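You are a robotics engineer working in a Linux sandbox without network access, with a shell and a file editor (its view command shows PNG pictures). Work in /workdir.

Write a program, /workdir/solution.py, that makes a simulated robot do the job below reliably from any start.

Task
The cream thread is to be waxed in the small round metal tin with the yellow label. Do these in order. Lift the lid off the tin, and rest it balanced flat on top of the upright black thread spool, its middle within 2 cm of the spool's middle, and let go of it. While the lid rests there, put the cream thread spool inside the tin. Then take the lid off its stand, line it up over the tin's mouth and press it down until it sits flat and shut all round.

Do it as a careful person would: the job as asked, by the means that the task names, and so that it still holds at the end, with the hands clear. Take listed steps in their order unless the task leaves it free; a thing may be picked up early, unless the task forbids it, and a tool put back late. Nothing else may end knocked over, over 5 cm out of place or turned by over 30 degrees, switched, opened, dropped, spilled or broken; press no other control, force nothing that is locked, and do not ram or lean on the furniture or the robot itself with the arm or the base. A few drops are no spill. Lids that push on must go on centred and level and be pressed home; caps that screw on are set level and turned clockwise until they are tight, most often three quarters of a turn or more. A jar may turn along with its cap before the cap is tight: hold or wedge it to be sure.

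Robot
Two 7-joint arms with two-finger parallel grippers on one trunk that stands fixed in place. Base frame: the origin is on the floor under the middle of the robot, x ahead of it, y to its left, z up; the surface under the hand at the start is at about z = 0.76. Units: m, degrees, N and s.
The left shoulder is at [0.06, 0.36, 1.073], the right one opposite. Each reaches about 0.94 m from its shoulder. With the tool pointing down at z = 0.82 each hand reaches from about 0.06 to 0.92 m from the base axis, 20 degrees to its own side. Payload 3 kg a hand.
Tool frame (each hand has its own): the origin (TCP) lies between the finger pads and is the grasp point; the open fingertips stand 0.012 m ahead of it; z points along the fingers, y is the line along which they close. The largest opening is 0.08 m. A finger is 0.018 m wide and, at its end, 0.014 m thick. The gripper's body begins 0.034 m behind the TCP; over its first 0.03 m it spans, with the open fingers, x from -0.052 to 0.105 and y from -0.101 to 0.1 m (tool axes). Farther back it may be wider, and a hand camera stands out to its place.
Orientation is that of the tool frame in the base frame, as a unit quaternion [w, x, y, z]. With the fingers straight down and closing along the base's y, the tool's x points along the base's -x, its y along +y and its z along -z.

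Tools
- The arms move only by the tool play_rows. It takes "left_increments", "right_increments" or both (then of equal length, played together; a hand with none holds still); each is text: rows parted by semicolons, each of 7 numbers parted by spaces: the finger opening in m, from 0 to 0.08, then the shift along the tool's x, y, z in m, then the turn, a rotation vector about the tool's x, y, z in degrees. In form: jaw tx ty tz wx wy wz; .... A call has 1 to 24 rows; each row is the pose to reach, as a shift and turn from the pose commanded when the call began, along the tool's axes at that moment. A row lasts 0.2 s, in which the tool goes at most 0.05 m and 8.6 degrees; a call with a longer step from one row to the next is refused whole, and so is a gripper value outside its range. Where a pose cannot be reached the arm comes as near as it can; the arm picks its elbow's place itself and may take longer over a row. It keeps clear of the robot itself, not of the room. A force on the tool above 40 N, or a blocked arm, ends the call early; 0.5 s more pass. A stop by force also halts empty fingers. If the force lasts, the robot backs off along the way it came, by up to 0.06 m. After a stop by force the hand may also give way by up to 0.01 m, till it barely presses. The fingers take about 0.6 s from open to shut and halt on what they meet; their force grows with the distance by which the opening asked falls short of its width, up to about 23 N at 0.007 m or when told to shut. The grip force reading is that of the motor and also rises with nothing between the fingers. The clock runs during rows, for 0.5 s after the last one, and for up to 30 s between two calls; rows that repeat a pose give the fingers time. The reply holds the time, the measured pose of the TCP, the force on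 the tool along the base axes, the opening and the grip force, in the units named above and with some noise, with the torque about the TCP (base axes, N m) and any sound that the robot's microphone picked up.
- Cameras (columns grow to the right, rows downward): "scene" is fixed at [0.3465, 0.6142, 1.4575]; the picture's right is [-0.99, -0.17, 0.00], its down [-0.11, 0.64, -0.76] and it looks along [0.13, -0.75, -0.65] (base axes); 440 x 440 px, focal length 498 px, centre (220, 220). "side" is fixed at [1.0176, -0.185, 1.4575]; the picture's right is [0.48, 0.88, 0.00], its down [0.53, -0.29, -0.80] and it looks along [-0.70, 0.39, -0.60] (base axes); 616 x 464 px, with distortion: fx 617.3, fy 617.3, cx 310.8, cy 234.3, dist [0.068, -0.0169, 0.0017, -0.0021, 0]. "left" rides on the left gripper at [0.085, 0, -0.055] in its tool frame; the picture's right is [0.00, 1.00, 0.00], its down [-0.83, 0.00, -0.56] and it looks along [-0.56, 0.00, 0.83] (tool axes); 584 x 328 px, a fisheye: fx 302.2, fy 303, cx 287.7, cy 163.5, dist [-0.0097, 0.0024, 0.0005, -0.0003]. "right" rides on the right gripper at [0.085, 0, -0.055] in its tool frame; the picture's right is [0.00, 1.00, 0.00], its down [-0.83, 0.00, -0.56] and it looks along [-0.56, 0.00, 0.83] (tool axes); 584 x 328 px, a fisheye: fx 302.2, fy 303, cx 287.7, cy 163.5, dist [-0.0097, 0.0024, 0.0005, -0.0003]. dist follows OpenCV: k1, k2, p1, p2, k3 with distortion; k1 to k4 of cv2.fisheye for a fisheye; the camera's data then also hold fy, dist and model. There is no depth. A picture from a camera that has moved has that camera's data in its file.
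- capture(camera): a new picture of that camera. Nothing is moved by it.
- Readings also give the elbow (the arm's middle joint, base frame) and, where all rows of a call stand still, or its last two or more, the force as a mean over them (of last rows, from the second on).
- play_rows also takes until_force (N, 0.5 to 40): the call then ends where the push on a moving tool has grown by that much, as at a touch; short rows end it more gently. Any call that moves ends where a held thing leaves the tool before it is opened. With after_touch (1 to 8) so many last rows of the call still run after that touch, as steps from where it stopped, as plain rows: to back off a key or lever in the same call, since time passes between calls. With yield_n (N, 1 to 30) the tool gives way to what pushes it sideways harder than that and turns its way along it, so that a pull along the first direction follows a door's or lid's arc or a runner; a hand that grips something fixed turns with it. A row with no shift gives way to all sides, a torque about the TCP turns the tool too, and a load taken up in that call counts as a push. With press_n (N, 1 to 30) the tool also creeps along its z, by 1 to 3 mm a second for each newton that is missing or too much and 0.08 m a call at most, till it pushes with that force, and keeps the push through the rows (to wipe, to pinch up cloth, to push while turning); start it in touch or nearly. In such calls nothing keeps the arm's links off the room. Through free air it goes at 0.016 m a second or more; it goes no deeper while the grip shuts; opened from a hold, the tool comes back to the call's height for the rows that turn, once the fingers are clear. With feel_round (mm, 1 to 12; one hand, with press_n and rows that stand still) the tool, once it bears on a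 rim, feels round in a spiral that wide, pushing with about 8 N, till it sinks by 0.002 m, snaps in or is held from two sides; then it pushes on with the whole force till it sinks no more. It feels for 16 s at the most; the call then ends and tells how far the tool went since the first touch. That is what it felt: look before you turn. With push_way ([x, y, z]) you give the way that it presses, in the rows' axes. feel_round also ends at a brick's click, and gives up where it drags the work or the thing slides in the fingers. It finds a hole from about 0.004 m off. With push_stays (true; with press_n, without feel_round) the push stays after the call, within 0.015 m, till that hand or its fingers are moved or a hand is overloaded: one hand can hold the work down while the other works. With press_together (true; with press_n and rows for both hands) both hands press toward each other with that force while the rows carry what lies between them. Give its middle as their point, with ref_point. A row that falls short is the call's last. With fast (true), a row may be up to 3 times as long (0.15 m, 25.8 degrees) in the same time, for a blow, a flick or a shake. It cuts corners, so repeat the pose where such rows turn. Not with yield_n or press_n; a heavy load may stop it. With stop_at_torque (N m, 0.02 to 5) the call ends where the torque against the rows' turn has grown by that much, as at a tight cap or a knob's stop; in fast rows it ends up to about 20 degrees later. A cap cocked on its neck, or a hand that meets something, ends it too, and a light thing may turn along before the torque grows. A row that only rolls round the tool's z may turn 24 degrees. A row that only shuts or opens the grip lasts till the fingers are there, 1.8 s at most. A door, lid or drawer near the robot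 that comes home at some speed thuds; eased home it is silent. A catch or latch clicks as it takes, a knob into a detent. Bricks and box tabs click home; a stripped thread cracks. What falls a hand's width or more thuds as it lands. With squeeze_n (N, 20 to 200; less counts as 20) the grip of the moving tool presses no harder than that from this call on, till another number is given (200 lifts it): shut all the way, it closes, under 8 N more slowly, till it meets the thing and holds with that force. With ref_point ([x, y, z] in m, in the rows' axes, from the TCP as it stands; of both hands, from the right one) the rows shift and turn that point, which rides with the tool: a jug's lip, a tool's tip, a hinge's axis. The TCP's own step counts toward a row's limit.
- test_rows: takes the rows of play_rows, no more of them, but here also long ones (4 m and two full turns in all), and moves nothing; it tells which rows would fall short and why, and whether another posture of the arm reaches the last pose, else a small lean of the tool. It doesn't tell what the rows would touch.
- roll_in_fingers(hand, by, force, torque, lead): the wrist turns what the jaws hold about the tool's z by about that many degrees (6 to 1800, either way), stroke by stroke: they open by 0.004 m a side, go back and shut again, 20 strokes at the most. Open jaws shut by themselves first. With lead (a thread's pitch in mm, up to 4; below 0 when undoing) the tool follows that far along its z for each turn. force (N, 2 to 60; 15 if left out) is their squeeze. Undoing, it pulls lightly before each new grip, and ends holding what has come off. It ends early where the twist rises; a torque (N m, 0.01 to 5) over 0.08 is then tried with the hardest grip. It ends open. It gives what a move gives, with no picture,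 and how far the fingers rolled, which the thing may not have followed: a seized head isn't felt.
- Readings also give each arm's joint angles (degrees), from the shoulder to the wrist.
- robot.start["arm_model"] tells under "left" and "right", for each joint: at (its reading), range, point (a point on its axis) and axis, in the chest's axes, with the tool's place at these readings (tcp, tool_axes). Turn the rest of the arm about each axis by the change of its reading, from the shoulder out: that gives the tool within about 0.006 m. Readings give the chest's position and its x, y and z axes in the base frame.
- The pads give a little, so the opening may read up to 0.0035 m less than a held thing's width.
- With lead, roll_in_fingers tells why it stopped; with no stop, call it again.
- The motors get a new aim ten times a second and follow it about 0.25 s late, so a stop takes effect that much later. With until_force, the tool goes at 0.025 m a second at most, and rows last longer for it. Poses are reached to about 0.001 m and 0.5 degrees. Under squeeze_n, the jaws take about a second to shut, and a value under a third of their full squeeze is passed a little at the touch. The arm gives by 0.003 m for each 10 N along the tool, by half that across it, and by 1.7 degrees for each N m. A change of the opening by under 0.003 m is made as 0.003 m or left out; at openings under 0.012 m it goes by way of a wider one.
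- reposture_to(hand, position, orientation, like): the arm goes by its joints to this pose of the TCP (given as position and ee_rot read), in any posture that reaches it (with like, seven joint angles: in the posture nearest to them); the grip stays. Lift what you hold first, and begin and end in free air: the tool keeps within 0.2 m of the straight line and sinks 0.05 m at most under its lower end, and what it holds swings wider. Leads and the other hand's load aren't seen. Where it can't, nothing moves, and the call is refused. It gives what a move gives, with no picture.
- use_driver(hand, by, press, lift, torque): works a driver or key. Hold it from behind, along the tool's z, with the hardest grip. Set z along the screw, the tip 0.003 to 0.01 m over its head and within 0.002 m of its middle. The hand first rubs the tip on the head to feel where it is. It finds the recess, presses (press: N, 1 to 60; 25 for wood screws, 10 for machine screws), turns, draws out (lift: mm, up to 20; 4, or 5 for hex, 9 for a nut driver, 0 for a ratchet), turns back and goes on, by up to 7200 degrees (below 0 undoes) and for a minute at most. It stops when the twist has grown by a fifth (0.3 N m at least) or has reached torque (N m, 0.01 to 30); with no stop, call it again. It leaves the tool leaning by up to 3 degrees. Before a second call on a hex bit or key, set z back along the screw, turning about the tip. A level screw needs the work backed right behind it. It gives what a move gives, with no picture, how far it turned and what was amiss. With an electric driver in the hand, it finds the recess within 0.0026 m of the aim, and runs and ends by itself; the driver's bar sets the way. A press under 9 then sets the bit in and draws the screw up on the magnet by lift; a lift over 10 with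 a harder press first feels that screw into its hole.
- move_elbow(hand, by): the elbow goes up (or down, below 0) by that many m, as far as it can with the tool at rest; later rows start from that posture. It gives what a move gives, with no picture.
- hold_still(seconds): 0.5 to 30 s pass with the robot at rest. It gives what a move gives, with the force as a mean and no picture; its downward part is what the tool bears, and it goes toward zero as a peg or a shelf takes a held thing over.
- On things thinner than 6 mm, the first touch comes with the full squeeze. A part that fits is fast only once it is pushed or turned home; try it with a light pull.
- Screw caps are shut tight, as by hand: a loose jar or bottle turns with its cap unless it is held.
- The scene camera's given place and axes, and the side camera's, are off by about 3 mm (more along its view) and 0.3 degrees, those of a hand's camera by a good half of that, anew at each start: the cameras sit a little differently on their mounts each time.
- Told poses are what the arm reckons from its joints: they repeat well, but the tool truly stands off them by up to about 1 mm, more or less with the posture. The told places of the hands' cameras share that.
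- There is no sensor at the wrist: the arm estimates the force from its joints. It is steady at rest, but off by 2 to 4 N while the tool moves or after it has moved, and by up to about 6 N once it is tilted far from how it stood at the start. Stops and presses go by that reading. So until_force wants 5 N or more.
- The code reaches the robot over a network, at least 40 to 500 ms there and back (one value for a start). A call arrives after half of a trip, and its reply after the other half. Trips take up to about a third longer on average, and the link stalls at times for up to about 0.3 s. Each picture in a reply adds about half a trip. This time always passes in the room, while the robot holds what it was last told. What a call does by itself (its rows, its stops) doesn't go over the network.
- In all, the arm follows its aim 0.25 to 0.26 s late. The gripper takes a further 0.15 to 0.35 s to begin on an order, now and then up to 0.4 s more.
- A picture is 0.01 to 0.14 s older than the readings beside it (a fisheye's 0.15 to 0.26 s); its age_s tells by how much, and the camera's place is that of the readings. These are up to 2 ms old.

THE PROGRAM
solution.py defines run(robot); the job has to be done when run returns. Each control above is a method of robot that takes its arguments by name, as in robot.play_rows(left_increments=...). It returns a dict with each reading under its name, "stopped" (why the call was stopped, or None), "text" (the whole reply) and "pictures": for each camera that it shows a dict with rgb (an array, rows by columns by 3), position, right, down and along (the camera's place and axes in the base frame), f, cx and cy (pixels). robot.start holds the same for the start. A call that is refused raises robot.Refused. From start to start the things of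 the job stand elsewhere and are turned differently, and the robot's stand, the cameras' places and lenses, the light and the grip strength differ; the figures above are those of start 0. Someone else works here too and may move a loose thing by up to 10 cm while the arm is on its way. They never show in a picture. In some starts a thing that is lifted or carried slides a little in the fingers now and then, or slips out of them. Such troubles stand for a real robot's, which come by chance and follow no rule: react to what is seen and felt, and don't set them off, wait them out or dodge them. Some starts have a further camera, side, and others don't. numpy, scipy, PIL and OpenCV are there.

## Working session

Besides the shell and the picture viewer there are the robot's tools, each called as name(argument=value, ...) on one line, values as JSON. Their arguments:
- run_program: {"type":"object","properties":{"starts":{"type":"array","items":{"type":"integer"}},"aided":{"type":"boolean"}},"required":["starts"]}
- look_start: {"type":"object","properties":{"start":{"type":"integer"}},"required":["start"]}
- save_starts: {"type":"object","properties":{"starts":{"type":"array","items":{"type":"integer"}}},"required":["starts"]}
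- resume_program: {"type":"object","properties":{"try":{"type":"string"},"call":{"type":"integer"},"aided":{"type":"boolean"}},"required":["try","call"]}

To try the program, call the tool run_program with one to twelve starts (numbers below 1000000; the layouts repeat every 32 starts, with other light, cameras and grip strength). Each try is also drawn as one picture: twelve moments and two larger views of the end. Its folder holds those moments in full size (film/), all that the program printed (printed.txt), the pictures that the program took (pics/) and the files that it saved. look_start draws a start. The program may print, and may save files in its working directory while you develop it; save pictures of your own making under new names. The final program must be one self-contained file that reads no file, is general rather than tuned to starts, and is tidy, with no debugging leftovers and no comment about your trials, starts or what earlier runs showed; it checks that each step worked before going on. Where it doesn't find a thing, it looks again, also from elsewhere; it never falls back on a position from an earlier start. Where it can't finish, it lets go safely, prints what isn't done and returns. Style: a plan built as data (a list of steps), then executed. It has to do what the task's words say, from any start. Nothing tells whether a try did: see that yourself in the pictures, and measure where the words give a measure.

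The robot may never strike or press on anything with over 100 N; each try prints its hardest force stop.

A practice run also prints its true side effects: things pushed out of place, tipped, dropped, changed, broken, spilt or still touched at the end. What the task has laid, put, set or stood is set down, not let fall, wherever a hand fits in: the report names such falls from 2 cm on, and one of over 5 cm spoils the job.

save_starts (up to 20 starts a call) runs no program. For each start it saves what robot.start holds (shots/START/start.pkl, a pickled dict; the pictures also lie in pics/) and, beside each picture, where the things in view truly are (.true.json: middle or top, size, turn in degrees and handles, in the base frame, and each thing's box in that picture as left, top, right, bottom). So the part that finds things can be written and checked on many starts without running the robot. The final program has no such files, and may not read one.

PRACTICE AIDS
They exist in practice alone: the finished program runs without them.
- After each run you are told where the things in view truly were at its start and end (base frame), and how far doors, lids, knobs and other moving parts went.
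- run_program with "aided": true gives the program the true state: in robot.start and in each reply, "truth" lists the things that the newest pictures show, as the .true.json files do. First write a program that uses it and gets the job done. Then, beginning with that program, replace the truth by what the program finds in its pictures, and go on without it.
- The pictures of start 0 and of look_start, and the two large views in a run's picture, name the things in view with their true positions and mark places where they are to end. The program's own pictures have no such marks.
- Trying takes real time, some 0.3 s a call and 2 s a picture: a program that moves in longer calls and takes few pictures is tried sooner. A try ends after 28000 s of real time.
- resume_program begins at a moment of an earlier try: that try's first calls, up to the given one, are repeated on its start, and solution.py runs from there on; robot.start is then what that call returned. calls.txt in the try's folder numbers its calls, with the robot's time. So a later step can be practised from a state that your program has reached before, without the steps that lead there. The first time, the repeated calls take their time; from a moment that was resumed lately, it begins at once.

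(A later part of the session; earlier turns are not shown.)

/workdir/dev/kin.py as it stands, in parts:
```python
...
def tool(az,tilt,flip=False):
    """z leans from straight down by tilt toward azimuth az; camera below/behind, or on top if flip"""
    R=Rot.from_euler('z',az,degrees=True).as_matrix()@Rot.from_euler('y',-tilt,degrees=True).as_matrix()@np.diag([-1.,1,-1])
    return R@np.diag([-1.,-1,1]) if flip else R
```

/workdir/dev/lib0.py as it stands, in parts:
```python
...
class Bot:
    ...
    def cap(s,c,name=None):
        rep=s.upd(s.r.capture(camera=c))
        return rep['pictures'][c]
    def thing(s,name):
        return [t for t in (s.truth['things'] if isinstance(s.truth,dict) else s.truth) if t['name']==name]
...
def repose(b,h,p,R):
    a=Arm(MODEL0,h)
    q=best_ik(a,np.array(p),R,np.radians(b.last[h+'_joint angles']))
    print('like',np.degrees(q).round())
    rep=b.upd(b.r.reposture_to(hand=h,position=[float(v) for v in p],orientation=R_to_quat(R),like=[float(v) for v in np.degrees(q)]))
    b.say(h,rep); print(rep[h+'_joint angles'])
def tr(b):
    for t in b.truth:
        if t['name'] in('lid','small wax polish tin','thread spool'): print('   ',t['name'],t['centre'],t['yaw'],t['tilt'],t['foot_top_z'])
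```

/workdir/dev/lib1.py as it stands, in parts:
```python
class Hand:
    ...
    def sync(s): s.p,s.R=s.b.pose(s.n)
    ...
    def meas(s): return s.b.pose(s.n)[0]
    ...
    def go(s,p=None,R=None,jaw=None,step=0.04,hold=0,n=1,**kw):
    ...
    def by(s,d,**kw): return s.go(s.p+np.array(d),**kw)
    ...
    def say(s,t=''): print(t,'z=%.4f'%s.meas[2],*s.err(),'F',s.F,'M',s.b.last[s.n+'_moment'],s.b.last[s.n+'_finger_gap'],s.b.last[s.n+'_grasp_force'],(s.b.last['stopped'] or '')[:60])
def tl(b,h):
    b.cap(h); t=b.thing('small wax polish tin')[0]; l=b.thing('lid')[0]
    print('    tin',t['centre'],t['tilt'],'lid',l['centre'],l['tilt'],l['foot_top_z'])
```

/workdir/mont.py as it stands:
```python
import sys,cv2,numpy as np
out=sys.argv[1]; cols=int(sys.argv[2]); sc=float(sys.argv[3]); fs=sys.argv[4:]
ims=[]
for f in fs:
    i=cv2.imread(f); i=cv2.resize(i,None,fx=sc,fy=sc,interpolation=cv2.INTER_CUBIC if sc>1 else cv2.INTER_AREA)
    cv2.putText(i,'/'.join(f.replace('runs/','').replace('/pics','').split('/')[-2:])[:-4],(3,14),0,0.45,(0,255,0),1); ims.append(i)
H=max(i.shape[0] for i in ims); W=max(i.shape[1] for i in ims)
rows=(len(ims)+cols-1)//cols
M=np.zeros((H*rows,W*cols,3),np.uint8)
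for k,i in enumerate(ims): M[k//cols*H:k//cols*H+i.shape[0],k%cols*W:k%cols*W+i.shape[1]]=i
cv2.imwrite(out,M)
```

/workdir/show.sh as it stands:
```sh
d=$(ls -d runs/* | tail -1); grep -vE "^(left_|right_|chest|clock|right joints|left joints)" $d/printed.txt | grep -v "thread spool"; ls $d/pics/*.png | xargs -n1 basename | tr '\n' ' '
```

run_program(starts=[0,5], aided=true)

```text
start 0: the program ran to its end; ended at 73 s after 73 calls; force stops 0; side effects: wax tin/cap is still touched; picture: runs/011_start0/film.png
truly, at the start (base frame, m): small wax polish tin middle [0.462, 0.019, 0.795], turned -79.0 degrees; lid middle [0.462, 0.019, 0.833], turned -79.0 degrees; thread spool middle [0.451, 0.139, 0.781], turned 149.0 degrees; thread spool middle [0.457, -0.058, 0.781], turned -164.0 degrees; vice jaw middle [0.62, -0.318, 0.815], slid to 0.0 (shut 0.0, open 0.012); vice screw middle [0.62, -0.397, 0.812], turned to 0.0 degrees (shut 0.0, open 1440.0); sanding disc middle [0.832, -0.25, 0.835], turned to 0.0 degrees (shut 0.0, open 360.0); barred wing feather middle [0.669, 0.336, 0.764], turned -21.0 degrees; waste quill stub middle [0.586, -0.178, 0.766], turned -81.0 degrees; wooden stirring stick middle [0.695, -0.215, 0.761], turned -98.0 degrees; tin scrap dish middle [0.58, -0.17, 0.772], turned -90.0 degrees; white goose feather middle [0.68, 0.154, 0.77], turned -1.0 degrees; waste quill stub middle [0.598, -0.162, 0.766], turned -69.0 degrees; waste quill stub middle [0.562, -0.178, 0.766], turned -105.0 degrees; waste quill stub middle [0.574, -0.162, 0.766], turned -93.0 degrees; speckled pheasant feather middle [0.691, 0.347, 0.763], turned -11.0 degrees
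truly, at the end (base frame, m): small wax polish tin middle [0.463, 0.019, 0.795], turned -79.0 degrees; lid middle [0.463, 0.02, 0.835], turned -80.0 degrees; thread spool middle [0.451, 0.139, 0.781], turned 149.0 degrees; thread spool middle [0.457, -0.058, 0.781], turned -164.0 degrees; white soaking dish middle [0.595, -0.03, 0.78], turned -90.0 degrees; waste quill stub middle [0.574, -0.162, 0.766], turned -93.0 degrees; waste quill stub middle [0.562, -0.178, 0.766], turned -105.0 degrees; tin scrap dish middle [0.58, -0.17, 0.772], turned -90.0 degrees; waste quill stub middle [0.598, -0.162, 0.766], turned -69.0 degrees; waste quill stub middle [0.586, -0.178, 0.766], turned -81.0 degrees; long feather tray middle [0.68, 0.115, 0.77], turned -90.0 degrees; black-tipped feather middle [0.688, 0.074, 0.769], turned 1.0 degrees; barred tail feather middle [0.684, 0.113, 0.77], turned 0.0 degrees; white goose feather middle [0.68, 0.154, 0.77], turned -1.0 degrees; art brush middle [0.72, 0.02, 0.765], turned -2.0 degrees; sanding block middle [0.705, -0.11, 0.776], turned -80.0 degrees
truly, parts that move: vice jaw slides from 0 (shut) to 12 (open) mm: 0 at the start, 0 to 0 on the way, 0 at the end; vice screw turns from 0 (shut) to 1440 (open) degrees: 0 at the start, 0 to 0 on the way, 0 at the end; sanding disc turns from 0 (shut) to 360 (open) degrees: 0 at the start, 0 to 0 on the way, 0 at the end
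 0.49 0.11] F [0.2 3.4 3.1] M [0.34, 0.16, 0.2] 0.0686 23.7 
    tin [0.462, 0.019, 0.796] 1 lid [0.462, 0.02, 0.834] 1 [0.831, 0.836]
  4 z=0.8452 [-0.1 -0.6  0.4] [0.68 0.36 0.02] F [-0.3  3.4  0.9] M [0.18, 0.13, -0.09] 0.0686 22.5 
    tin [0.463, 0.017, 0.797] 3 lid [0.462, 0.019, 0.835] 3 [0.831, 0.839]
  6 z=0.8465 [ 0.1 -0.4  0.6] [0.49 0.22 0.16] F [0.4 1.4 1.5] M [0.22, 0.15, 0.06] 0.0686 22.7 
    tin [0.463, 0.016, 0.798] 5 lid [0.462, 0.019, 0.836] 5 [0.831, 0.841]
  up z=0.8559 [ 0.4 -0.3 -0. ] [0.11 0.02 0.11] F [ 0.   1.  -2.4] M [-0.09, 0.01, 0.03] 0.0686 23.3 
    tin [0.463, 0.019, 0.808] 1 lid [0.463, 0.019, 0.845] 1 [0.843, 0.848]
    tin [0.463, 0.019, 0.795] 0 lid [0.463, 0.019, 0.833] 0 [0.832, 0.835]
  touch z=0.8474 [0. 0. 0.] [0. 0. 0.] F [0.8 0.5 0.2] M [0.03, 0.2, 0.19] 0.0398 0.1 stopped in row 6 (right hand): the force on the tool changed
  press z=0.8472 [0.1 0.1 7.8] [ 0.13 -0.09  0.  ] F [-4.3 -4.7 18.2] M [-0.05, 0.3, 0.18] 0.0398 0.1 
grip press=0.0030 z=0.8438 [-0.5 -0.1 -0.1] [-0.04  0.23 -0.  ] F [ 1.3  0.8 -0.1] M [-0.08, 0.24, 0.23] 0.0686 22.9 
  0 z=0.8438 [-0.5 -0.1  2.9] [-0.15  0.21 -0.  ] F [-0.6 -1.2  6.6] M [-0.11, 0.26, 0.24] 0.0686 23.1 
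    tin [0.463, 0.019, 0.795] 0 lid [0.463, 0.019, 0.833] 0 [0.832, 0.835]
  2 z=0.8442 [-0.4  1.1  2.1] [0.62 0.58 0.13] F [0.8 1.9 4. ] M [0.2, 0.39, 0.18] 0.0686 22.9 
    tin [0.463, 0.02, 0.796] 1 lid [0.463, 0.02, 0.834] 1 [0.831, 0.836]
  4 z=0.8453 [-0.3  1.2  2. ] [0.77 0.5  0.02] F [2.  3.9 3.7] M [0.26, 0.44, 0.09] 0.0686 22.5 
    tin [0.463, 0.019, 0.797] 3 lid [0.463, 0.021, 0.835] 3 [0.831, 0.839]
['heard: pop']
  6 z=0.8465 [ 0.9 -1.1  2.1] [0.45 0.45 0.04] F [1.6 0.6 6. ] M [-0.22, 0.12, 0.08] 0.0686 22.9 
    tin [0.464, 0.017, 0.797] 2 lid [0.464, 0.019, 0.836] 5 [0.831, 0.842]
  up z=0.8553 [-0.3 -0.3 -0.6] [-0.06  0.34 -0.11] F [1.1 1.1 0.7] M [0.01, 0.13, 0.04] 0.0686 22.9 
    tin [0.464, 0.018, 0.795] 0 lid [0.463, 0.019, 0.845] 0 [0.843, 0.847]
    tin [0.463, 0.019, 0.795] 0 lid [0.463, 0.019, 0.835] 0 [0.833, 0.836]
['heard: snap', "stopped in row 5 (right hand): the force on the tool changed by as much as was asked; the commanded pose now lies on the row's line, as far along as the tool got"]
  touch z=0.8485 [0. 0. 0.] [0. 0. 0.] F [-0.4  2.  -0.5] M [-0.2, -0.06, 0.17] 0.0398 0.1 stopped in row 5 (right hand): the force on the tool changed
  press z=0.8483 [0.4 0.4 7.8] [ 0.06 -0.34  0.  ] F [-3.3 -0.2 15.8] M [-0.24, -0.02, 0.11] 0.0398 0.0

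start 5: the program ran to its end; ended at 78 s after 73 calls; force stops 0; side effects: wax tin/cap is still touched; picture: runs/011_start5/film.png
truly, at the start (base frame, m): small wax polish tin middle [0.419, -0.105, 0.795], turned -47.0 degrees; lid middle [0.419, -0.105, 0.833], turned -47.0 degrees; thread spool middle [0.368, 0.053, 0.781], turned -98.0 degrees; thread spool middle [0.409, -0.239, 0.781], turned -76.0 degrees; vice jaw middle [0.57, -0.418, 0.815], slid to 0.0 (shut 0.0, open 0.012); barred wing feather middle [0.619, 0.236, 0.764], turned -21.0 degrees; white goose feather middle [0.63, 0.054, 0.77], turned -1.0 degrees; vice screw middle [0.57, -0.497, 0.812], turned to 0.0 degrees (shut 0.0, open 1440.0); speckled pheasant feather middle [0.641, 0.247, 0.763], turned -11.0 degrees; waste quill stub middle [0.512, -0.278, 0.766], turned -105.0 degrees; tan downy feather middle [0.645, 0.262, 0.764], turned -12.0 degrees; tin scrap dish middle [0.53, -0.27, 0.772], turned -90.0 degrees; waste quill stub middle [0.536, -0.278, 0.766], turned -81.0 degrees; waste quill stub middle [0.524, -0.262, 0.766], turned -93.0 degrees; grey goose feather middle [0.677, 0.261, 0.762], turned 39.0 degrees; barred tail feather middle [0.634, 0.013, 0.77], turned 0.0 degrees
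truly, at the end (base frame, m): small wax polish tin middle [0.42, -0.106, 0.795], turned -47.0 degrees; lid middle [0.421, -0.106, 0.833], turned -47.0 degrees; thread spool middle [0.368, 0.053, 0.781], turned -98.0 degrees; thread spool middle [0.409, -0.239, 0.781], turned -76.0 degrees; white soaking dish middle [0.545, -0.13, 0.78], turned -90.0 degrees; waste quill stub middle [0.524, -0.262, 0.766], turned -93.0 degrees; waste quill stub middle [0.512, -0.278, 0.766], turned -105.0 degrees; tin scrap dish middle [0.53, -0.27, 0.772], turned -90.0 degrees; waste quill stub middle [0.548, -0.262, 0.766], turned -69.0 degrees; waste quill stub middle [0.536, -0.278, 0.766], turned -81.0 degrees; black-tipped feather middle [0.638, -0.026, 0.769], turned 1.0 degrees; long feather tray middle [0.63, 0.015, 0.77], turned -90.0 degrees; quill sliver middle [0.5, -0.34, 0.76], turned -124.0 degrees; barred tail feather middle [0.634, 0.013, 0.77], turned 0.0 degrees; sanding block middle [0.655, -0.21, 0.776], turned -80.0 degrees; art brush middle [0.67, -0.08, 0.765], turned -2.0 degrees
truly, parts that move: vice jaw slides from 0 (shut) to 12 (open) mm: 0 at the start, 0 to 0 on the way, 0 at the end; vice screw turns from 0 (shut) to 1440 (open) degrees: 0 at the start, 0 to 0 on the way, 0 at the end
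M [0.08, -0.25, -0.11] 0.0694 44.6 
    tin [0.42, -0.106, 0.795] 0 lid [0.42, -0.106, 0.833] 0 [0.832, 0.835]
  2 z=0.8448 [0.9 0.2 1. ] [0.13 0.03 0.  ] F [-2.5 -1.1  2.4] M [0.54, -0.11, -0.1] 0.0694 45.1 
    tin [0.421, -0.107, 0.796] 2 lid [0.421, -0.106, 0.834] 2 [0.831, 0.837]
  4 z=0.8457 [0.6 1.4 0.7] [0.56 0.34 0.13] F [-3.2  0.5  3.4] M [0.69, -0.09, -0.06] 0.0694 45.2 
    tin [0.421, -0.106, 0.797] 3 lid [0.42, -0.104, 0.835] 3 [0.831, 0.84]
  6 z=0.8468 [-0.   0.4  0.7] [ 0.36  0.3  -0.1 ] F [-2.2 -1.5 -0.3] M [0.67, -0.05, 0.01] 0.0694 45.3 
    tin [0.421, -0.108, 0.799] 5 lid [0.42, -0.105, 0.836] 6 [0.83, 0.842]
  up z=0.8560 [ 0.1 -0.3 -0.1] [-0.3  -0.29  0.11] F [-0.9 -1.6 -3.5] M [0.32, 0.09, -0.2] 0.0694 45.0 
    tin [0.42, -0.106, 0.807] 1 lid [0.42, -0.106, 0.845] 1 [0.843, 0.848]
    tin [0.421, -0.106, 0.795] 0 lid [0.421, -0.106, 0.833] 0 [0.832, 0.835]
  touch z=0.8476 [0. 0. 0.] [0. 0. 0.] F [-1.2 -1.6 -0.7] M [0.36, -0.22, -0.07] 0.0401 0.1 stopped in row 5 (right hand): the force on the tool changed
  press z=0.8472 [0.1 0.1 7.6] [ 0.09  0.13 -0.11] F [-4.7 -6.  19.6] M [0.37, -0.16, -0.03] 0.0398 0.1 
grip press=0.0030 z=0.8440 [-0.3  0.2 -0.1] [ 0.05  0.36 -0.  ] F [-1.3 -1.4 -1.1] M [0.22, -0.2, -0.1] 0.0694 44.9 
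  0 z=0.8440 [-0.3  0.2  2.9] [ 0.05  0.36 -0.  ] F [-3.9 -3.2  6.9] M [0.23, -0.15, -0.07] 0.0694 45.2 
    tin [0.421, -0.106, 0.795] 0 lid [0.421, -0.106, 0.833] 0 [0.832, 0.835]
  2 z=0.8447 [-0.2  1.4  2.4] [0.97 0.53 0.25] F [-4.  -1.3  5.1] M [0.9, -0.08, 0.01] 0.0694 44.5 
    tin [0.421, -0.105, 0.796] 1 lid [0.421, -0.105, 0.834] 1 [0.831, 0.837]
  4 z=0.8456 [0.2 1.3 2.1] [ 1.33  0.59 -0.09] F [-2.5 -0.7  4.5] M [0.96, -0.24, -0.01] 0.0694 45.3 
    tin [0.422, -0.106, 0.797] 3 lid [0.421, -0.104, 0.835] 3 [0.831, 0.839]
  6 z=0.8468 [-0.   1.2  2.2] [1.19 0.23 0.04] F [-1.8 -0.1  5.5] M [0.95, -0.04, 0.03] 0.0694 45.0 
    tin [0.422, -0.107, 0.798] 5 lid [0.421, -0.104, 0.836] 5 [0.83, 0.842]
  up z=0.8564 [-0.3 -0.7  0.3] [-0.02  0.11 -0.23] F [-1.5 -1.9 -4.3] M [0.31, -0.29, -0.15] 0.0694 44.4 
    tin [0.421, -0.107, 0.808] 0 lid [0.421, -0.106, 0.846] 0 [0.844, 0.848]
    tin [0.42, -0.106, 0.795] 0 lid [0.42, -0.106, 0.833] 0 [0.832, 0.835]
  touch z=0.8475 [0. 0. 0.] [0. 0. 0.] F [-1.  -1.5  1. ] M [0.27, -0.01, -0.03] 0.0401 0.0 stopped in row 6 (right hand): the force on the tool changed
  press z=0.8471 [0.1 0.1 7.6] [ 0.02 -0.11 -0.  ] F [-6.8 -6.  21.9] M [0.18, 0.06, -0.03] 0.0401 0.0
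```

```bash
cd /workdir
tail -3 runs/007_start8/calls.txt; cat > dev/e9.py <<'E'
def run(robot):
    b=Bot(robot); L=Hand(b,'left'); H=Hand(b,'right'); L.jaw=0
    u=np.array([np.cos(np.radians(100)),np.sin(np.radians(100)),0])
    tin=np.array([0.36,-0.011,0]); blk=np.array([0.428,0.218,0]); crm=np.array([0.466,-0.179,0])
    H.go(jaw=0.08,hold=3); H.by(-0.06*u); H.by([0,0,0.12]); 
    L.by([0,0,0.03]); b.cap('left')
    off=L.p-np.array(b.thing('lid')[0]['centre'])
    L.go(blk+off+[0,0,0.86],step=0.02); b.cap('left')
    L.go(blk+off+[0,0,0.82],step=0.02); b.cap('left'); L.say()
    L.by([0,0,-0.02],step=0.002,until_force=5); L.say('touch'); tl(b,'left')
    L.go(jaw=0.08,hold=3); tl(b,'left'); L.by([0,0,0.05]); tl(b,'left'); L.by([0,0.1,0.15])
    repose(b,'right',tin+[0.03,0,0.98],tool(0,0)); H.sync(); b.cap('right')
    H.go(tin+[0.085,0,0.92]); b.cap('right')
    H.go(tin+[0.0,0,0.9]); b.cap('right')
    H.go(crm+[0,0,0.9]); b.cap('right')
    H.go(crm+[0,0,0.83]); b.cap('right')
    H.go(crm+[0,0,0.803+0.012-0.008]); H.go(jaw=0,hold=3); H.say('spool'); b.cap('right')
    H.by([0,0,0.09]); b.cap('right'); H.go(tin+[0,0,0.897]); b.cap('right')
    H.go(tin+[0,0,0.86]); b.cap('right')
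    H.by([0,0,-0.06],step=0.004,until_force=5); H.say('in'); b.cap('right'); tr(b)
E
cat dev/model0.py dev/kin.py dev/lib0.py dev/lib1.py dev/e9.py > solution.py
```

```text
35 31.8 s capture
36 31.9 s capture
37 32.1 s capture
```

resume_program(try="007_start8", call=34, aided=true)

```text
start 8: the program ran to its end; ended at 69 s after 37 calls; force stops 0; side effects: thread is still touched; wax tin is still touched; picture: runs/012_start8/film.png
truly, at the start (base frame, m): small wax polish tin middle [0.36, -0.011, 0.795], turned -163.0 degrees; lid middle [0.36, -0.011, 0.833], turned -163.0 degrees; thread spool middle [0.428, 0.218, 0.781], turned -17.0 degrees; thread spool middle [0.466, -0.179, 0.781], turned 106.0 degrees; vice jaw middle [0.62, -0.368, 0.815], slid to 0.0 (shut 0.0, open 0.012); white goose feather middle [0.68, 0.104, 0.77], turned -1.0 degrees; barred wing feather middle [0.669, 0.286, 0.764], turned -21.0 degrees; tin scrap dish middle [0.58, -0.22, 0.772], turned -90.0 degrees; waste quill stub middle [0.586, -0.228, 0.766], turned -81.0 degrees; waste quill stub middle [0.574, -0.212, 0.766], turned -93.0 degrees; waste quill stub middle [0.598, -0.212, 0.766], turned -69.0 degrees; waste quill stub middle [0.562, -0.228, 0.766], turned -105.0 degrees; barred tail feather middle [0.684, 0.063, 0.77], turned 0.0 degrees; long feather tray middle [0.68, 0.065, 0.77], turned -90.0 degrees; speckled pheasant feather middle [0.691, 0.297, 0.763], turned -11.0 degrees; tan downy feather middle [0.696, 0.312, 0.764], turned -12.0 degrees
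truly, at the end (base frame, m): small wax polish tin middle [0.36, -0.011, 0.795], turned -163.0 degrees; lid middle [0.428, 0.218, 0.805], turned -159.0 degrees; thread spool middle [0.428, 0.218, 0.781], turned -17.0 degrees; thread spool middle [0.361, -0.012, 0.796], turned 106.0 degrees; thread spool middle [0.39, 0.3, 0.781], turned -90.0 degrees; white soaking dish middle [0.595, -0.08, 0.78], turned -90.0 degrees; tin scrap dish middle [0.58, -0.22, 0.772], turned -90.0 degrees; dark grey feather middle [0.583, 0.39, 0.763], turned 65.0 degrees; long feather tray middle [0.68, 0.065, 0.77], turned -90.0 degrees; barred tail feather middle [0.684, 0.063, 0.77], turned 0.0 degrees; black-tipped feather middle [0.688, 0.024, 0.769], turned 1.0 degrees; thick quill rail middle [0.631, 0.435, 0.762], turned -112.0 degrees; barred wing feather middle [0.669, 0.286, 0.764], turned -21.0 degrees; white goose feather middle [0.68, 0.104, 0.77], turned -1.0 degrees; straight long quill middle [0.68, 0.402, 0.763], turned 2.0 degrees; small spotted feather middle [0.66, 0.425, 0.763], turned 6.0 degrees
truly, parts that move: vice jaw slides from 0 (shut) to 12 (open) mm: 0 at the start, 0 to 0 on the way, 0 at the end; vice screw turns from 0 (shut) to 1440 (open) degrees: 0 at the start, 0 to 0 on the way, 0 at the end
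 z=0.8334 [-0.2  0.3 -0.5] [0. 0. 0.] F [-0.7 -3.  -0.1] M [0.33, 0.06, 0.18] 0.0683 35.4 
touch z=0.8177 [0. 0. 0.] [0. 0. 0.] F [-1.3 -3.6 -0.4] M [0.22, -0.03, 0.3] 0.0683 35.0 stopped in row 10 (left hand): the force on the tool changed
    tin [0.36, -0.011, 0.795] 0 lid [0.428, 0.218, 0.805] 0 [0.803, 0.807]
    tin [0.36, -0.011, 0.795] 0 lid [0.428, 0.218, 0.805] 0 [0.803, 0.806]
    tin [0.36, -0.011, 0.795] 0 lid [0.428, 0.218, 0.805] 0 [0.803, 0.806]
like [ 16.  -5.  31. 138.   4.  46.  44.]
t=52.3 right [0.39, -0.0108, 0.9801] F [-1.2, 0.5, 0.4] M [0.01, -0.23, -0.14] gap 0.0799 0.1 None []
[22.6, -4.7, 24.0, 138.2, 2.6, 46.1, 44.6]
spool z=0.8067 [-0.7 -0.3 -0.3] [ 0.11  0.   -0.11] F [-0.1  0.3  1.9] M [-0.05, 0.02, 0.12] 0.0267 41.5 
in z=0.8215 [0. 0. 0.] [0. 0. 0.] F [-1.1 -0.9  1.5] M [0.08, -0.2, -0.02] 0.0265 41.9 stopped in row 12 (right hand): the force on the tool change
    small wax polish tin [0.36, -0.011, 0.795] -163.0 0 [0.76, 0.831]
    lid [0.428, 0.218, 0.805] -159.0 0 [0.803, 0.806]
    thread spool [0.428, 0.218, 0.781] -17.0 0 [0.76, 0.803]
    thread spool [0.361, -0.012, 0.796] 106.0 1 [0.775, 0.818]
    thread spool [0.39, 0.3, 0.781] -90.0 0 [0.76, 0.803]
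```

```bash
cd /workdir; d=runs/012_start8/pics; ls $d/*.png | xargs -n1 basename | tr '\n' ' '; python3 mont.py m.png 3 1.1 $(ls $d/*left.png | sed -n '3p;4p;7p') $(ls $d/*right.png | tail -10 | sed '5d')
```

```text
041_left.png 047_left.png 049_left.png 052_left.png 054_left.png 056_left.png 059_left.png 063_right.png 065_right.png 067_right.png 069_right.png 072_right.png 075_right.png 077_right.png 080_right.png 082_right.png 084_right.png 
```

View /workdir/m.png

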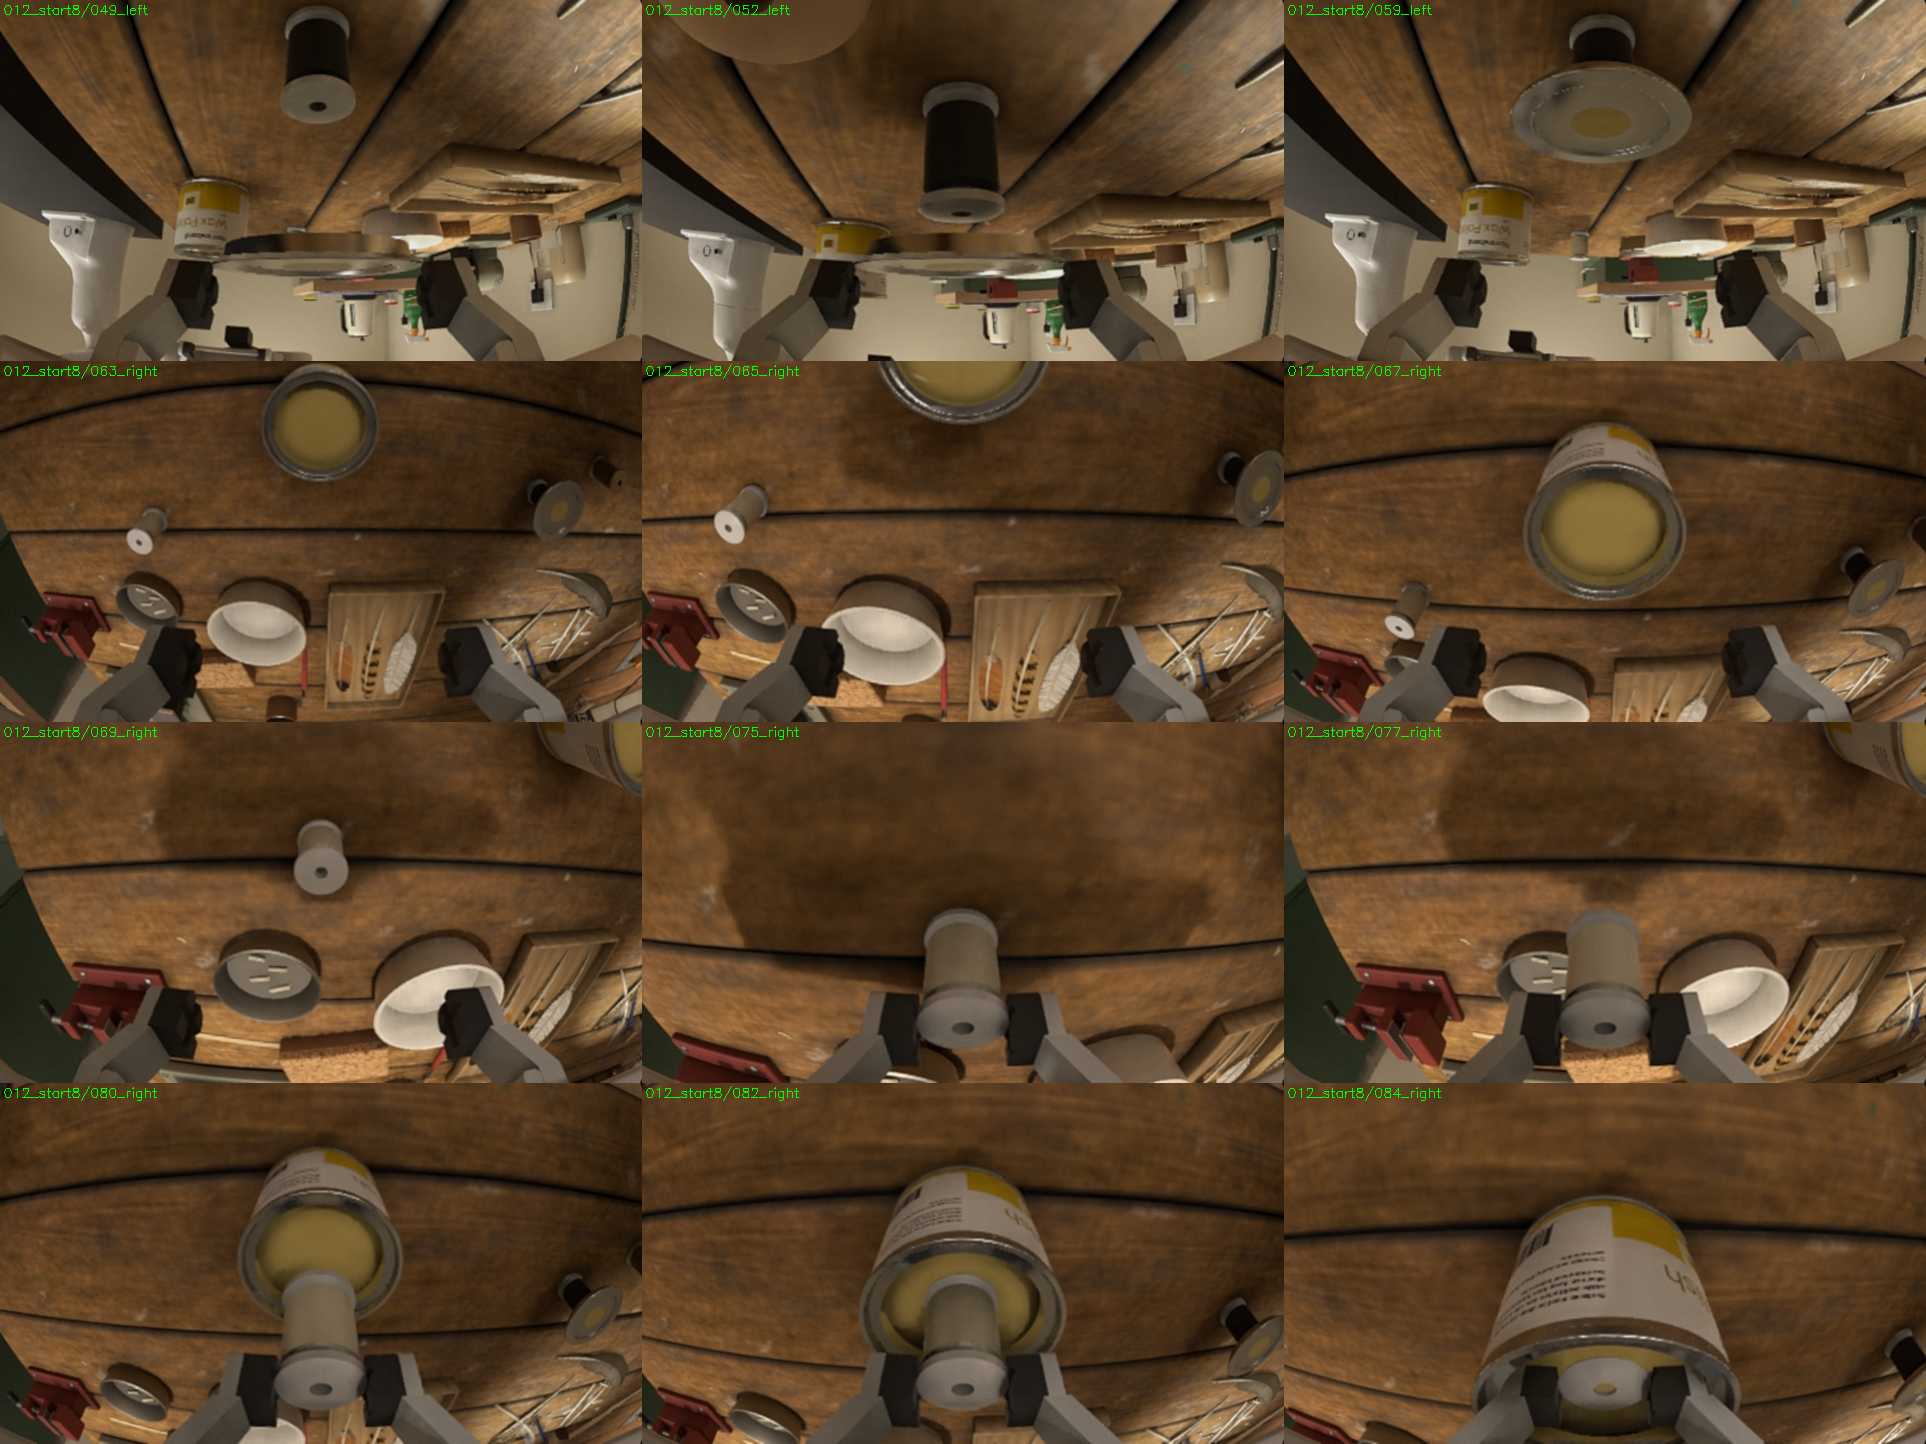

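```bash
cd /workdir
tail -2 runs/012_start8/calls.txt; cat > dev/e10.py <<'E'
def land(H,p,tol=0.0003):
    for k in range(5):
        H.go(p+[0,0,0.004]); H.go(p)
        if abs(H.meas[2]-p[2])<tol: break
def run(robot):
    b=Bot(robot); L=Hand(b,'left'); H=Hand(b,'right'); H.jaw=0
    tin=np.array([0.36,-0.011,0]); blk=np.array([0.428,0.218,0])
    H.by([0,0,0.003]); H.say()
    H.go(jaw=0.031,hold=3); H.say(); b.cap('right'); tr(b)
    H.go(tin+[0,0,0.9]); b.cap('right'); tr(b); H.by([0.05,-0.25,0.1])
    repose(b,'left',blk+[0,0,0.95],tool(-30,0)); L.sync(); L.R=tool(-30,0)
    L.go(blk+[0,0,0.87]); b.cap('left')
    land(L,blk+[0,0,0.8065+0.012-0.0034]); L.go(jaw=0,hold=3); L.say('grip'); b.cap('left')
    L.by([0,0,0.06],step=0.02); L.go(tin+[0,0,0.885],step=0.02); tl(b,'left')
    L.go(tin+[0,0,0.855],step=0.02); tl(b,'left')
    for k in range(14):
        L.by([0,0,-0.0015],n=1); L.say('down'); 
        if k>4: tl(b,'left')
E
cat dev/model0.py dev/kin.py dev/lib0.py dev/lib1.py dev/e10.py > solution.py
```

```text
70 68.6 s play_rows
71 68.7 s capture
```

resume_program(try="012_start8", call=71, aided=true)

```text
start 8: the program ran to its end; ended at 103 s after 43 calls; force stops 0; side effects: none; picture: runs/013_start8/film.png
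truly, at the start (base frame, m): small wax polish tin middle [0.36, -0.011, 0.795], turned -163.0 degrees; lid middle [0.36, -0.011, 0.833], turned -163.0 degrees; thread spool middle [0.428, 0.218, 0.781], turned -17.0 degrees; thread spool middle [0.466, -0.179, 0.781], turned 106.0 degrees; vice jaw middle [0.62, -0.368, 0.815], slid to 0.0 (shut 0.0, open 0.012); white goose feather middle [0.68, 0.104, 0.77], turned -1.0 degrees; barred wing feather middle [0.669, 0.286, 0.764], turned -21.0 degrees; tin scrap dish middle [0.58, -0.22, 0.772], turned -90.0 degrees; waste quill stub middle [0.586, -0.228, 0.766], turned -81.0 degrees; waste quill stub middle [0.574, -0.212, 0.766], turned -93.0 degrees; waste quill stub middle [0.598, -0.212, 0.766], turned -69.0 degrees; waste quill stub middle [0.562, -0.228, 0.766], turned -105.0 degrees; barred tail feather middle [0.684, 0.063, 0.77], turned 0.0 degrees; long feather tray middle [0.68, 0.065, 0.77], turned -90.0 degrees; speckled pheasant feather middle [0.691, 0.297, 0.763], turned -11.0 degrees; tan downy feather middle [0.696, 0.312, 0.764], turned -12.0 degrees
truly, at the end (base frame, m): small wax polish tin middle [0.36, -0.011, 0.795], turned -163.0 degrees; lid middle [0.403, 0.134, 0.762], turned -156.0 degrees; thread spool middle [0.428, 0.217, 0.781], turned -17.0 degrees; thread spool middle [0.361, -0.012, 0.785], turned 106.0 degrees; white soaking dish middle [0.595, -0.08, 0.78], turned -90.0 degrees; tin scrap dish middle [0.58, -0.22, 0.772], turned -90.0 degrees; vice jaw middle [0.62, -0.368, 0.815], slid to 0.0 (shut 0.0, open 0.012); waste quill stub middle [0.598, -0.212, 0.766], turned -69.0 degrees; thread spool middle [0.39, 0.3, 0.781], turned -90.0 degrees; long feather tray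 middle [0.68, 0.065, 0.77], turned -90.0 degrees; vice screw middle [0.62, -0.447, 0.812], turned to 0.0 degrees (shut 0.0, open 1440.0); barred tail feather middle [0.684, 0.063, 0.77], turned 0.0 degrees; black-tipped feather middle [0.688, 0.024, 0.769], turned 1.0 degrees; white goose feather middle [0.68, 0.104, 0.77], turned -1.0 degrees; wooden stirring stick middle [0.695, -0.265, 0.761], turned -98.0 degrees; art brush middle [0.72, -0.03, 0.765], turned -2.0 degrees
truly, parts that move: vice jaw slides from 0 (shut) to 12 (open) mm: 0 at the start, 0 to 0 on the way, 0 at the end; vice screw turns from 0 (shut) to 1440 (open) degrees: 0 at the start, 0 to 0 on the way, 0 at the end
3. -35.  68. 152.  43.  51. -40.]
t=77.6 left [0.428, 0.2183, 0.95] F [-1.6, -0.4, -0.1] M [0.04, -0.08, 0.15] gap 0.0799 0.0 None []
[-41.2, -32.4, 65.4, 152.8, 39.7, 49.6, -37.9]
grip z=0.8155 [-0.1 -0.1  0.4] [ 0.03  0.11 -0.02] F [-0.5 -2.1  1.5] M [0.24, 0.02, 0.14] 0.0 32.9 
    tin [0.36, -0.011, 0.795] 0 lid [0.403, 0.134, 0.762] 0 [0.76, 0.763]
    tin [0.36, -0.011, 0.795] 0 lid [0.403, 0.134, 0.762] 0 [0.76, 0.763]
down z=0.8536 [-0.4 -0.2  0.1] [ 0.03  0.11 -0.02] F [-0.6 -1.5  1.4] M [0.24, 0.1, 0.27] 0.0 32.1 
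down z=0.8523 [-0.2 -0.3  0.3] [ 0.03  0.11 -0.02] F [-0.4 -1.8  1. ] M [0.27, 0.12, 0.29] 0.0 32.0 
down z=0.8510 [-0.4 -0.4  0.5] [ 0.03  0.11 -0.02] F [-0.1 -1.3  0. ] M [0.2, 0.14, 0.24] 0.0 32.6 
down z=0.8493 [-0.2 -0.3  0.3] [ 0.03  0.11 -0.02] F [ 0.  -2.1 -0.6] M [0.27, 0.17, 0.27] 0.0 32.5 
down z=0.8472 [-0.2 -0.2 -0.3] [ 0.03  0.11 -0.02] F [ 0.  -0.8 -0.1] M [0.08, 0.18, 0.3] 0.0 32.5 
down z=0.8463 [-0.4 -0.3  0.3] [ 0.03  0.11 -0.02] F [ 0.4 -0.8 -0.6] M [0.13, 0.19, 0.26] 0.0 31.8 
    tin [0.36, -0.011, 0.795] 0 lid [0.403, 0.134, 0.762] 0 [0.76, 0.763]
down z=0.8441 [-0.2 -0.3 -0.4] [ 0.03  0.11 -0.02] F [ 0.9 -1.2 -0.6] M [0.21, 0.24, 0.24] 0.0 32.6 
    tin [0.36, -0.011, 0.795] 0 lid [0.403, 0.134, 0.762] 0 [0.76, 0.763]
down z=0.8432 [-0.3 -0.2  0.2] [ 0.03  0.11 -0.02] F [ 1.5 -0.3  0.2] M [0.11, 0.31, 0.24] 0.0 32.4 
    tin [0.36, -0.011, 0.795] 0 lid [0.403, 0.134, 0.762] 0 [0.76, 0.763]
down z=0.8411 [-0.3 -0.3 -0.4] [ 0.03  0.11 -0.02] F [ 1.6 -0.1  1.4] M [0.1, 0.27, 0.27] 0.0 32.5 
    tin [0.36, -0.011, 0.795] 0 lid [0.403, 0.134, 0.762] 0 [0.76, 0.763]
down z=0.8404 [-0.1 -0.2  0.4] [ 0.03  0.11 -0.02] F [1.7 0.  0.6] M [0.11, 0.29, 0.26] 0.0 32.9 
    tin [0.36, -0.011, 0.795] 0 lid [0.403, 0.134, 0.762] 0 [0.76, 0.763]
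down z=0.8387 [-0.4 -0.4  0.2] [ 0.03  0.11 -0.02] F [0.8 0.8 0. ] M [0.05, 0.18, 0.26] 0.0 32.5 
    tin [0.36, -0.011, 0.795] 0 lid [0.403, 0.134, 0.762] 0 [0.76, 0.763]
down z=0.8371 [-0.6 -0.4  0.1] [ 0.03  0.11 -0.02] F [-0.1  0.   0.9] M [0.12, 0.07, 0.29] 0.0 32.3 
    tin [0.36, -0.011, 0.795] 0 lid [0.403, 0.134, 0.762] 0 [0.76, 0.763]
down z=0.8361 [-0.2 -0.3  0.6] [ 0.03  0.11 -0.02] F [ 0.2 -0.9  0.5] M [0.22, 0.08, 0.22] 0.0 32.0 
    tin [0.36, -0.011, 0.795] 0 lid [0.403, 0.134, 0.762] 0 [0.76, 0.763]
down z=0.8340 [-0.6 -0.3 -0. ] [ 0.03  0.11 -0.02] F [-0.5 -1.8  0.9] M [0.26, 0.03, 0.24] 0.0 32.7 
    tin [0.36, -0.011, 0.795] 0 lid [0.403, 0.134, 0.762] 0 [0.76, 0.763]
```

```bash
cd /workdir; d=runs/013_start8/pics; head -12 runs/013_start8/printed.txt; ls $d/*.png | xargs -n1 basename | tr '\n' ' '; python3 mont.py m.png 2 1.3 $(ls $d/*right.png | tail -2) $(ls $d/*left.png | head -4); cat runs/013_start8/calls.txt | sed -n 72,90p
```

```text
 z=0.8250 [ 0.5 -0.7  0.3] [-0.   -0.   -0.11] F [1.4 0.6 1.9] M [-0.08, 0.06, -0.03] 0.0265 42.1 
 z=0.8251 [ 0.5 -0.6  0.4] [0. 0. 0.] F [1.  0.9 3. ] M [-0.17, 0.04, 0.0] 0.0316 0.1 
    small wax polish tin [0.36, -0.011, 0.795] -163.0 0 [0.76, 0.831]
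    lid [0.403, 0.134, 0.762] -156.0 0 [0.76, 0.763]
    thread spool [0.428, 0.218, 0.781] -17.0 0 [0.76, 0.803]
    thread spool [0.361, -0.012, 0.785] 106.0 0 [0.764, 0.807]
    thread spool [0.39, 0.3, 0.781] -90.0 0 [0.76, 0.803]
    small wax polish tin [0.36, -0.011, 0.795] -163.0 0 [0.76, 0.831]
    lid [0.403, 0.134, 0.762] -156.0 0 [0.76, 0.763]
    thread spool [0.428, 0.218, 0.781] -17.0 0 [0.76, 0.803]
    thread spool [0.361, -0.012, 0.785] 106.0 0 [0.764, 0.807]
    thread spool [0.39, 0.3, 0.781] -90.0 0 [0.76, 0.803]
086_right.png 090_right.png 092_right.png 097_left.png 104_left.png 107_left.png 110_left.png 118_left.png 120_left.png 122_left.png 124_left.png 126_left.png 128_left.png 131_left.png 133_left.png 135_left.png 72 70.0 s play_rows
73 71.6 s play_rows
74 71.7 s capture
75 72.8 s play_rows
76 72.9 s capture
77 75.0 s play_rows
78 77.6 s reposture_to
79 78.9 s play_rows
80 79.0 s capture
81 80.1 s play_rows
82 80.9 s play_rows
83 81.7 s play_rows
84 82.6 s play_rows
85 84.6 s play_rows
86 84.7 s capture
87 86.1 s play_rows
88 89.1 s play_rows
89 89.2 s capture
90 90.3 s play_rows
```

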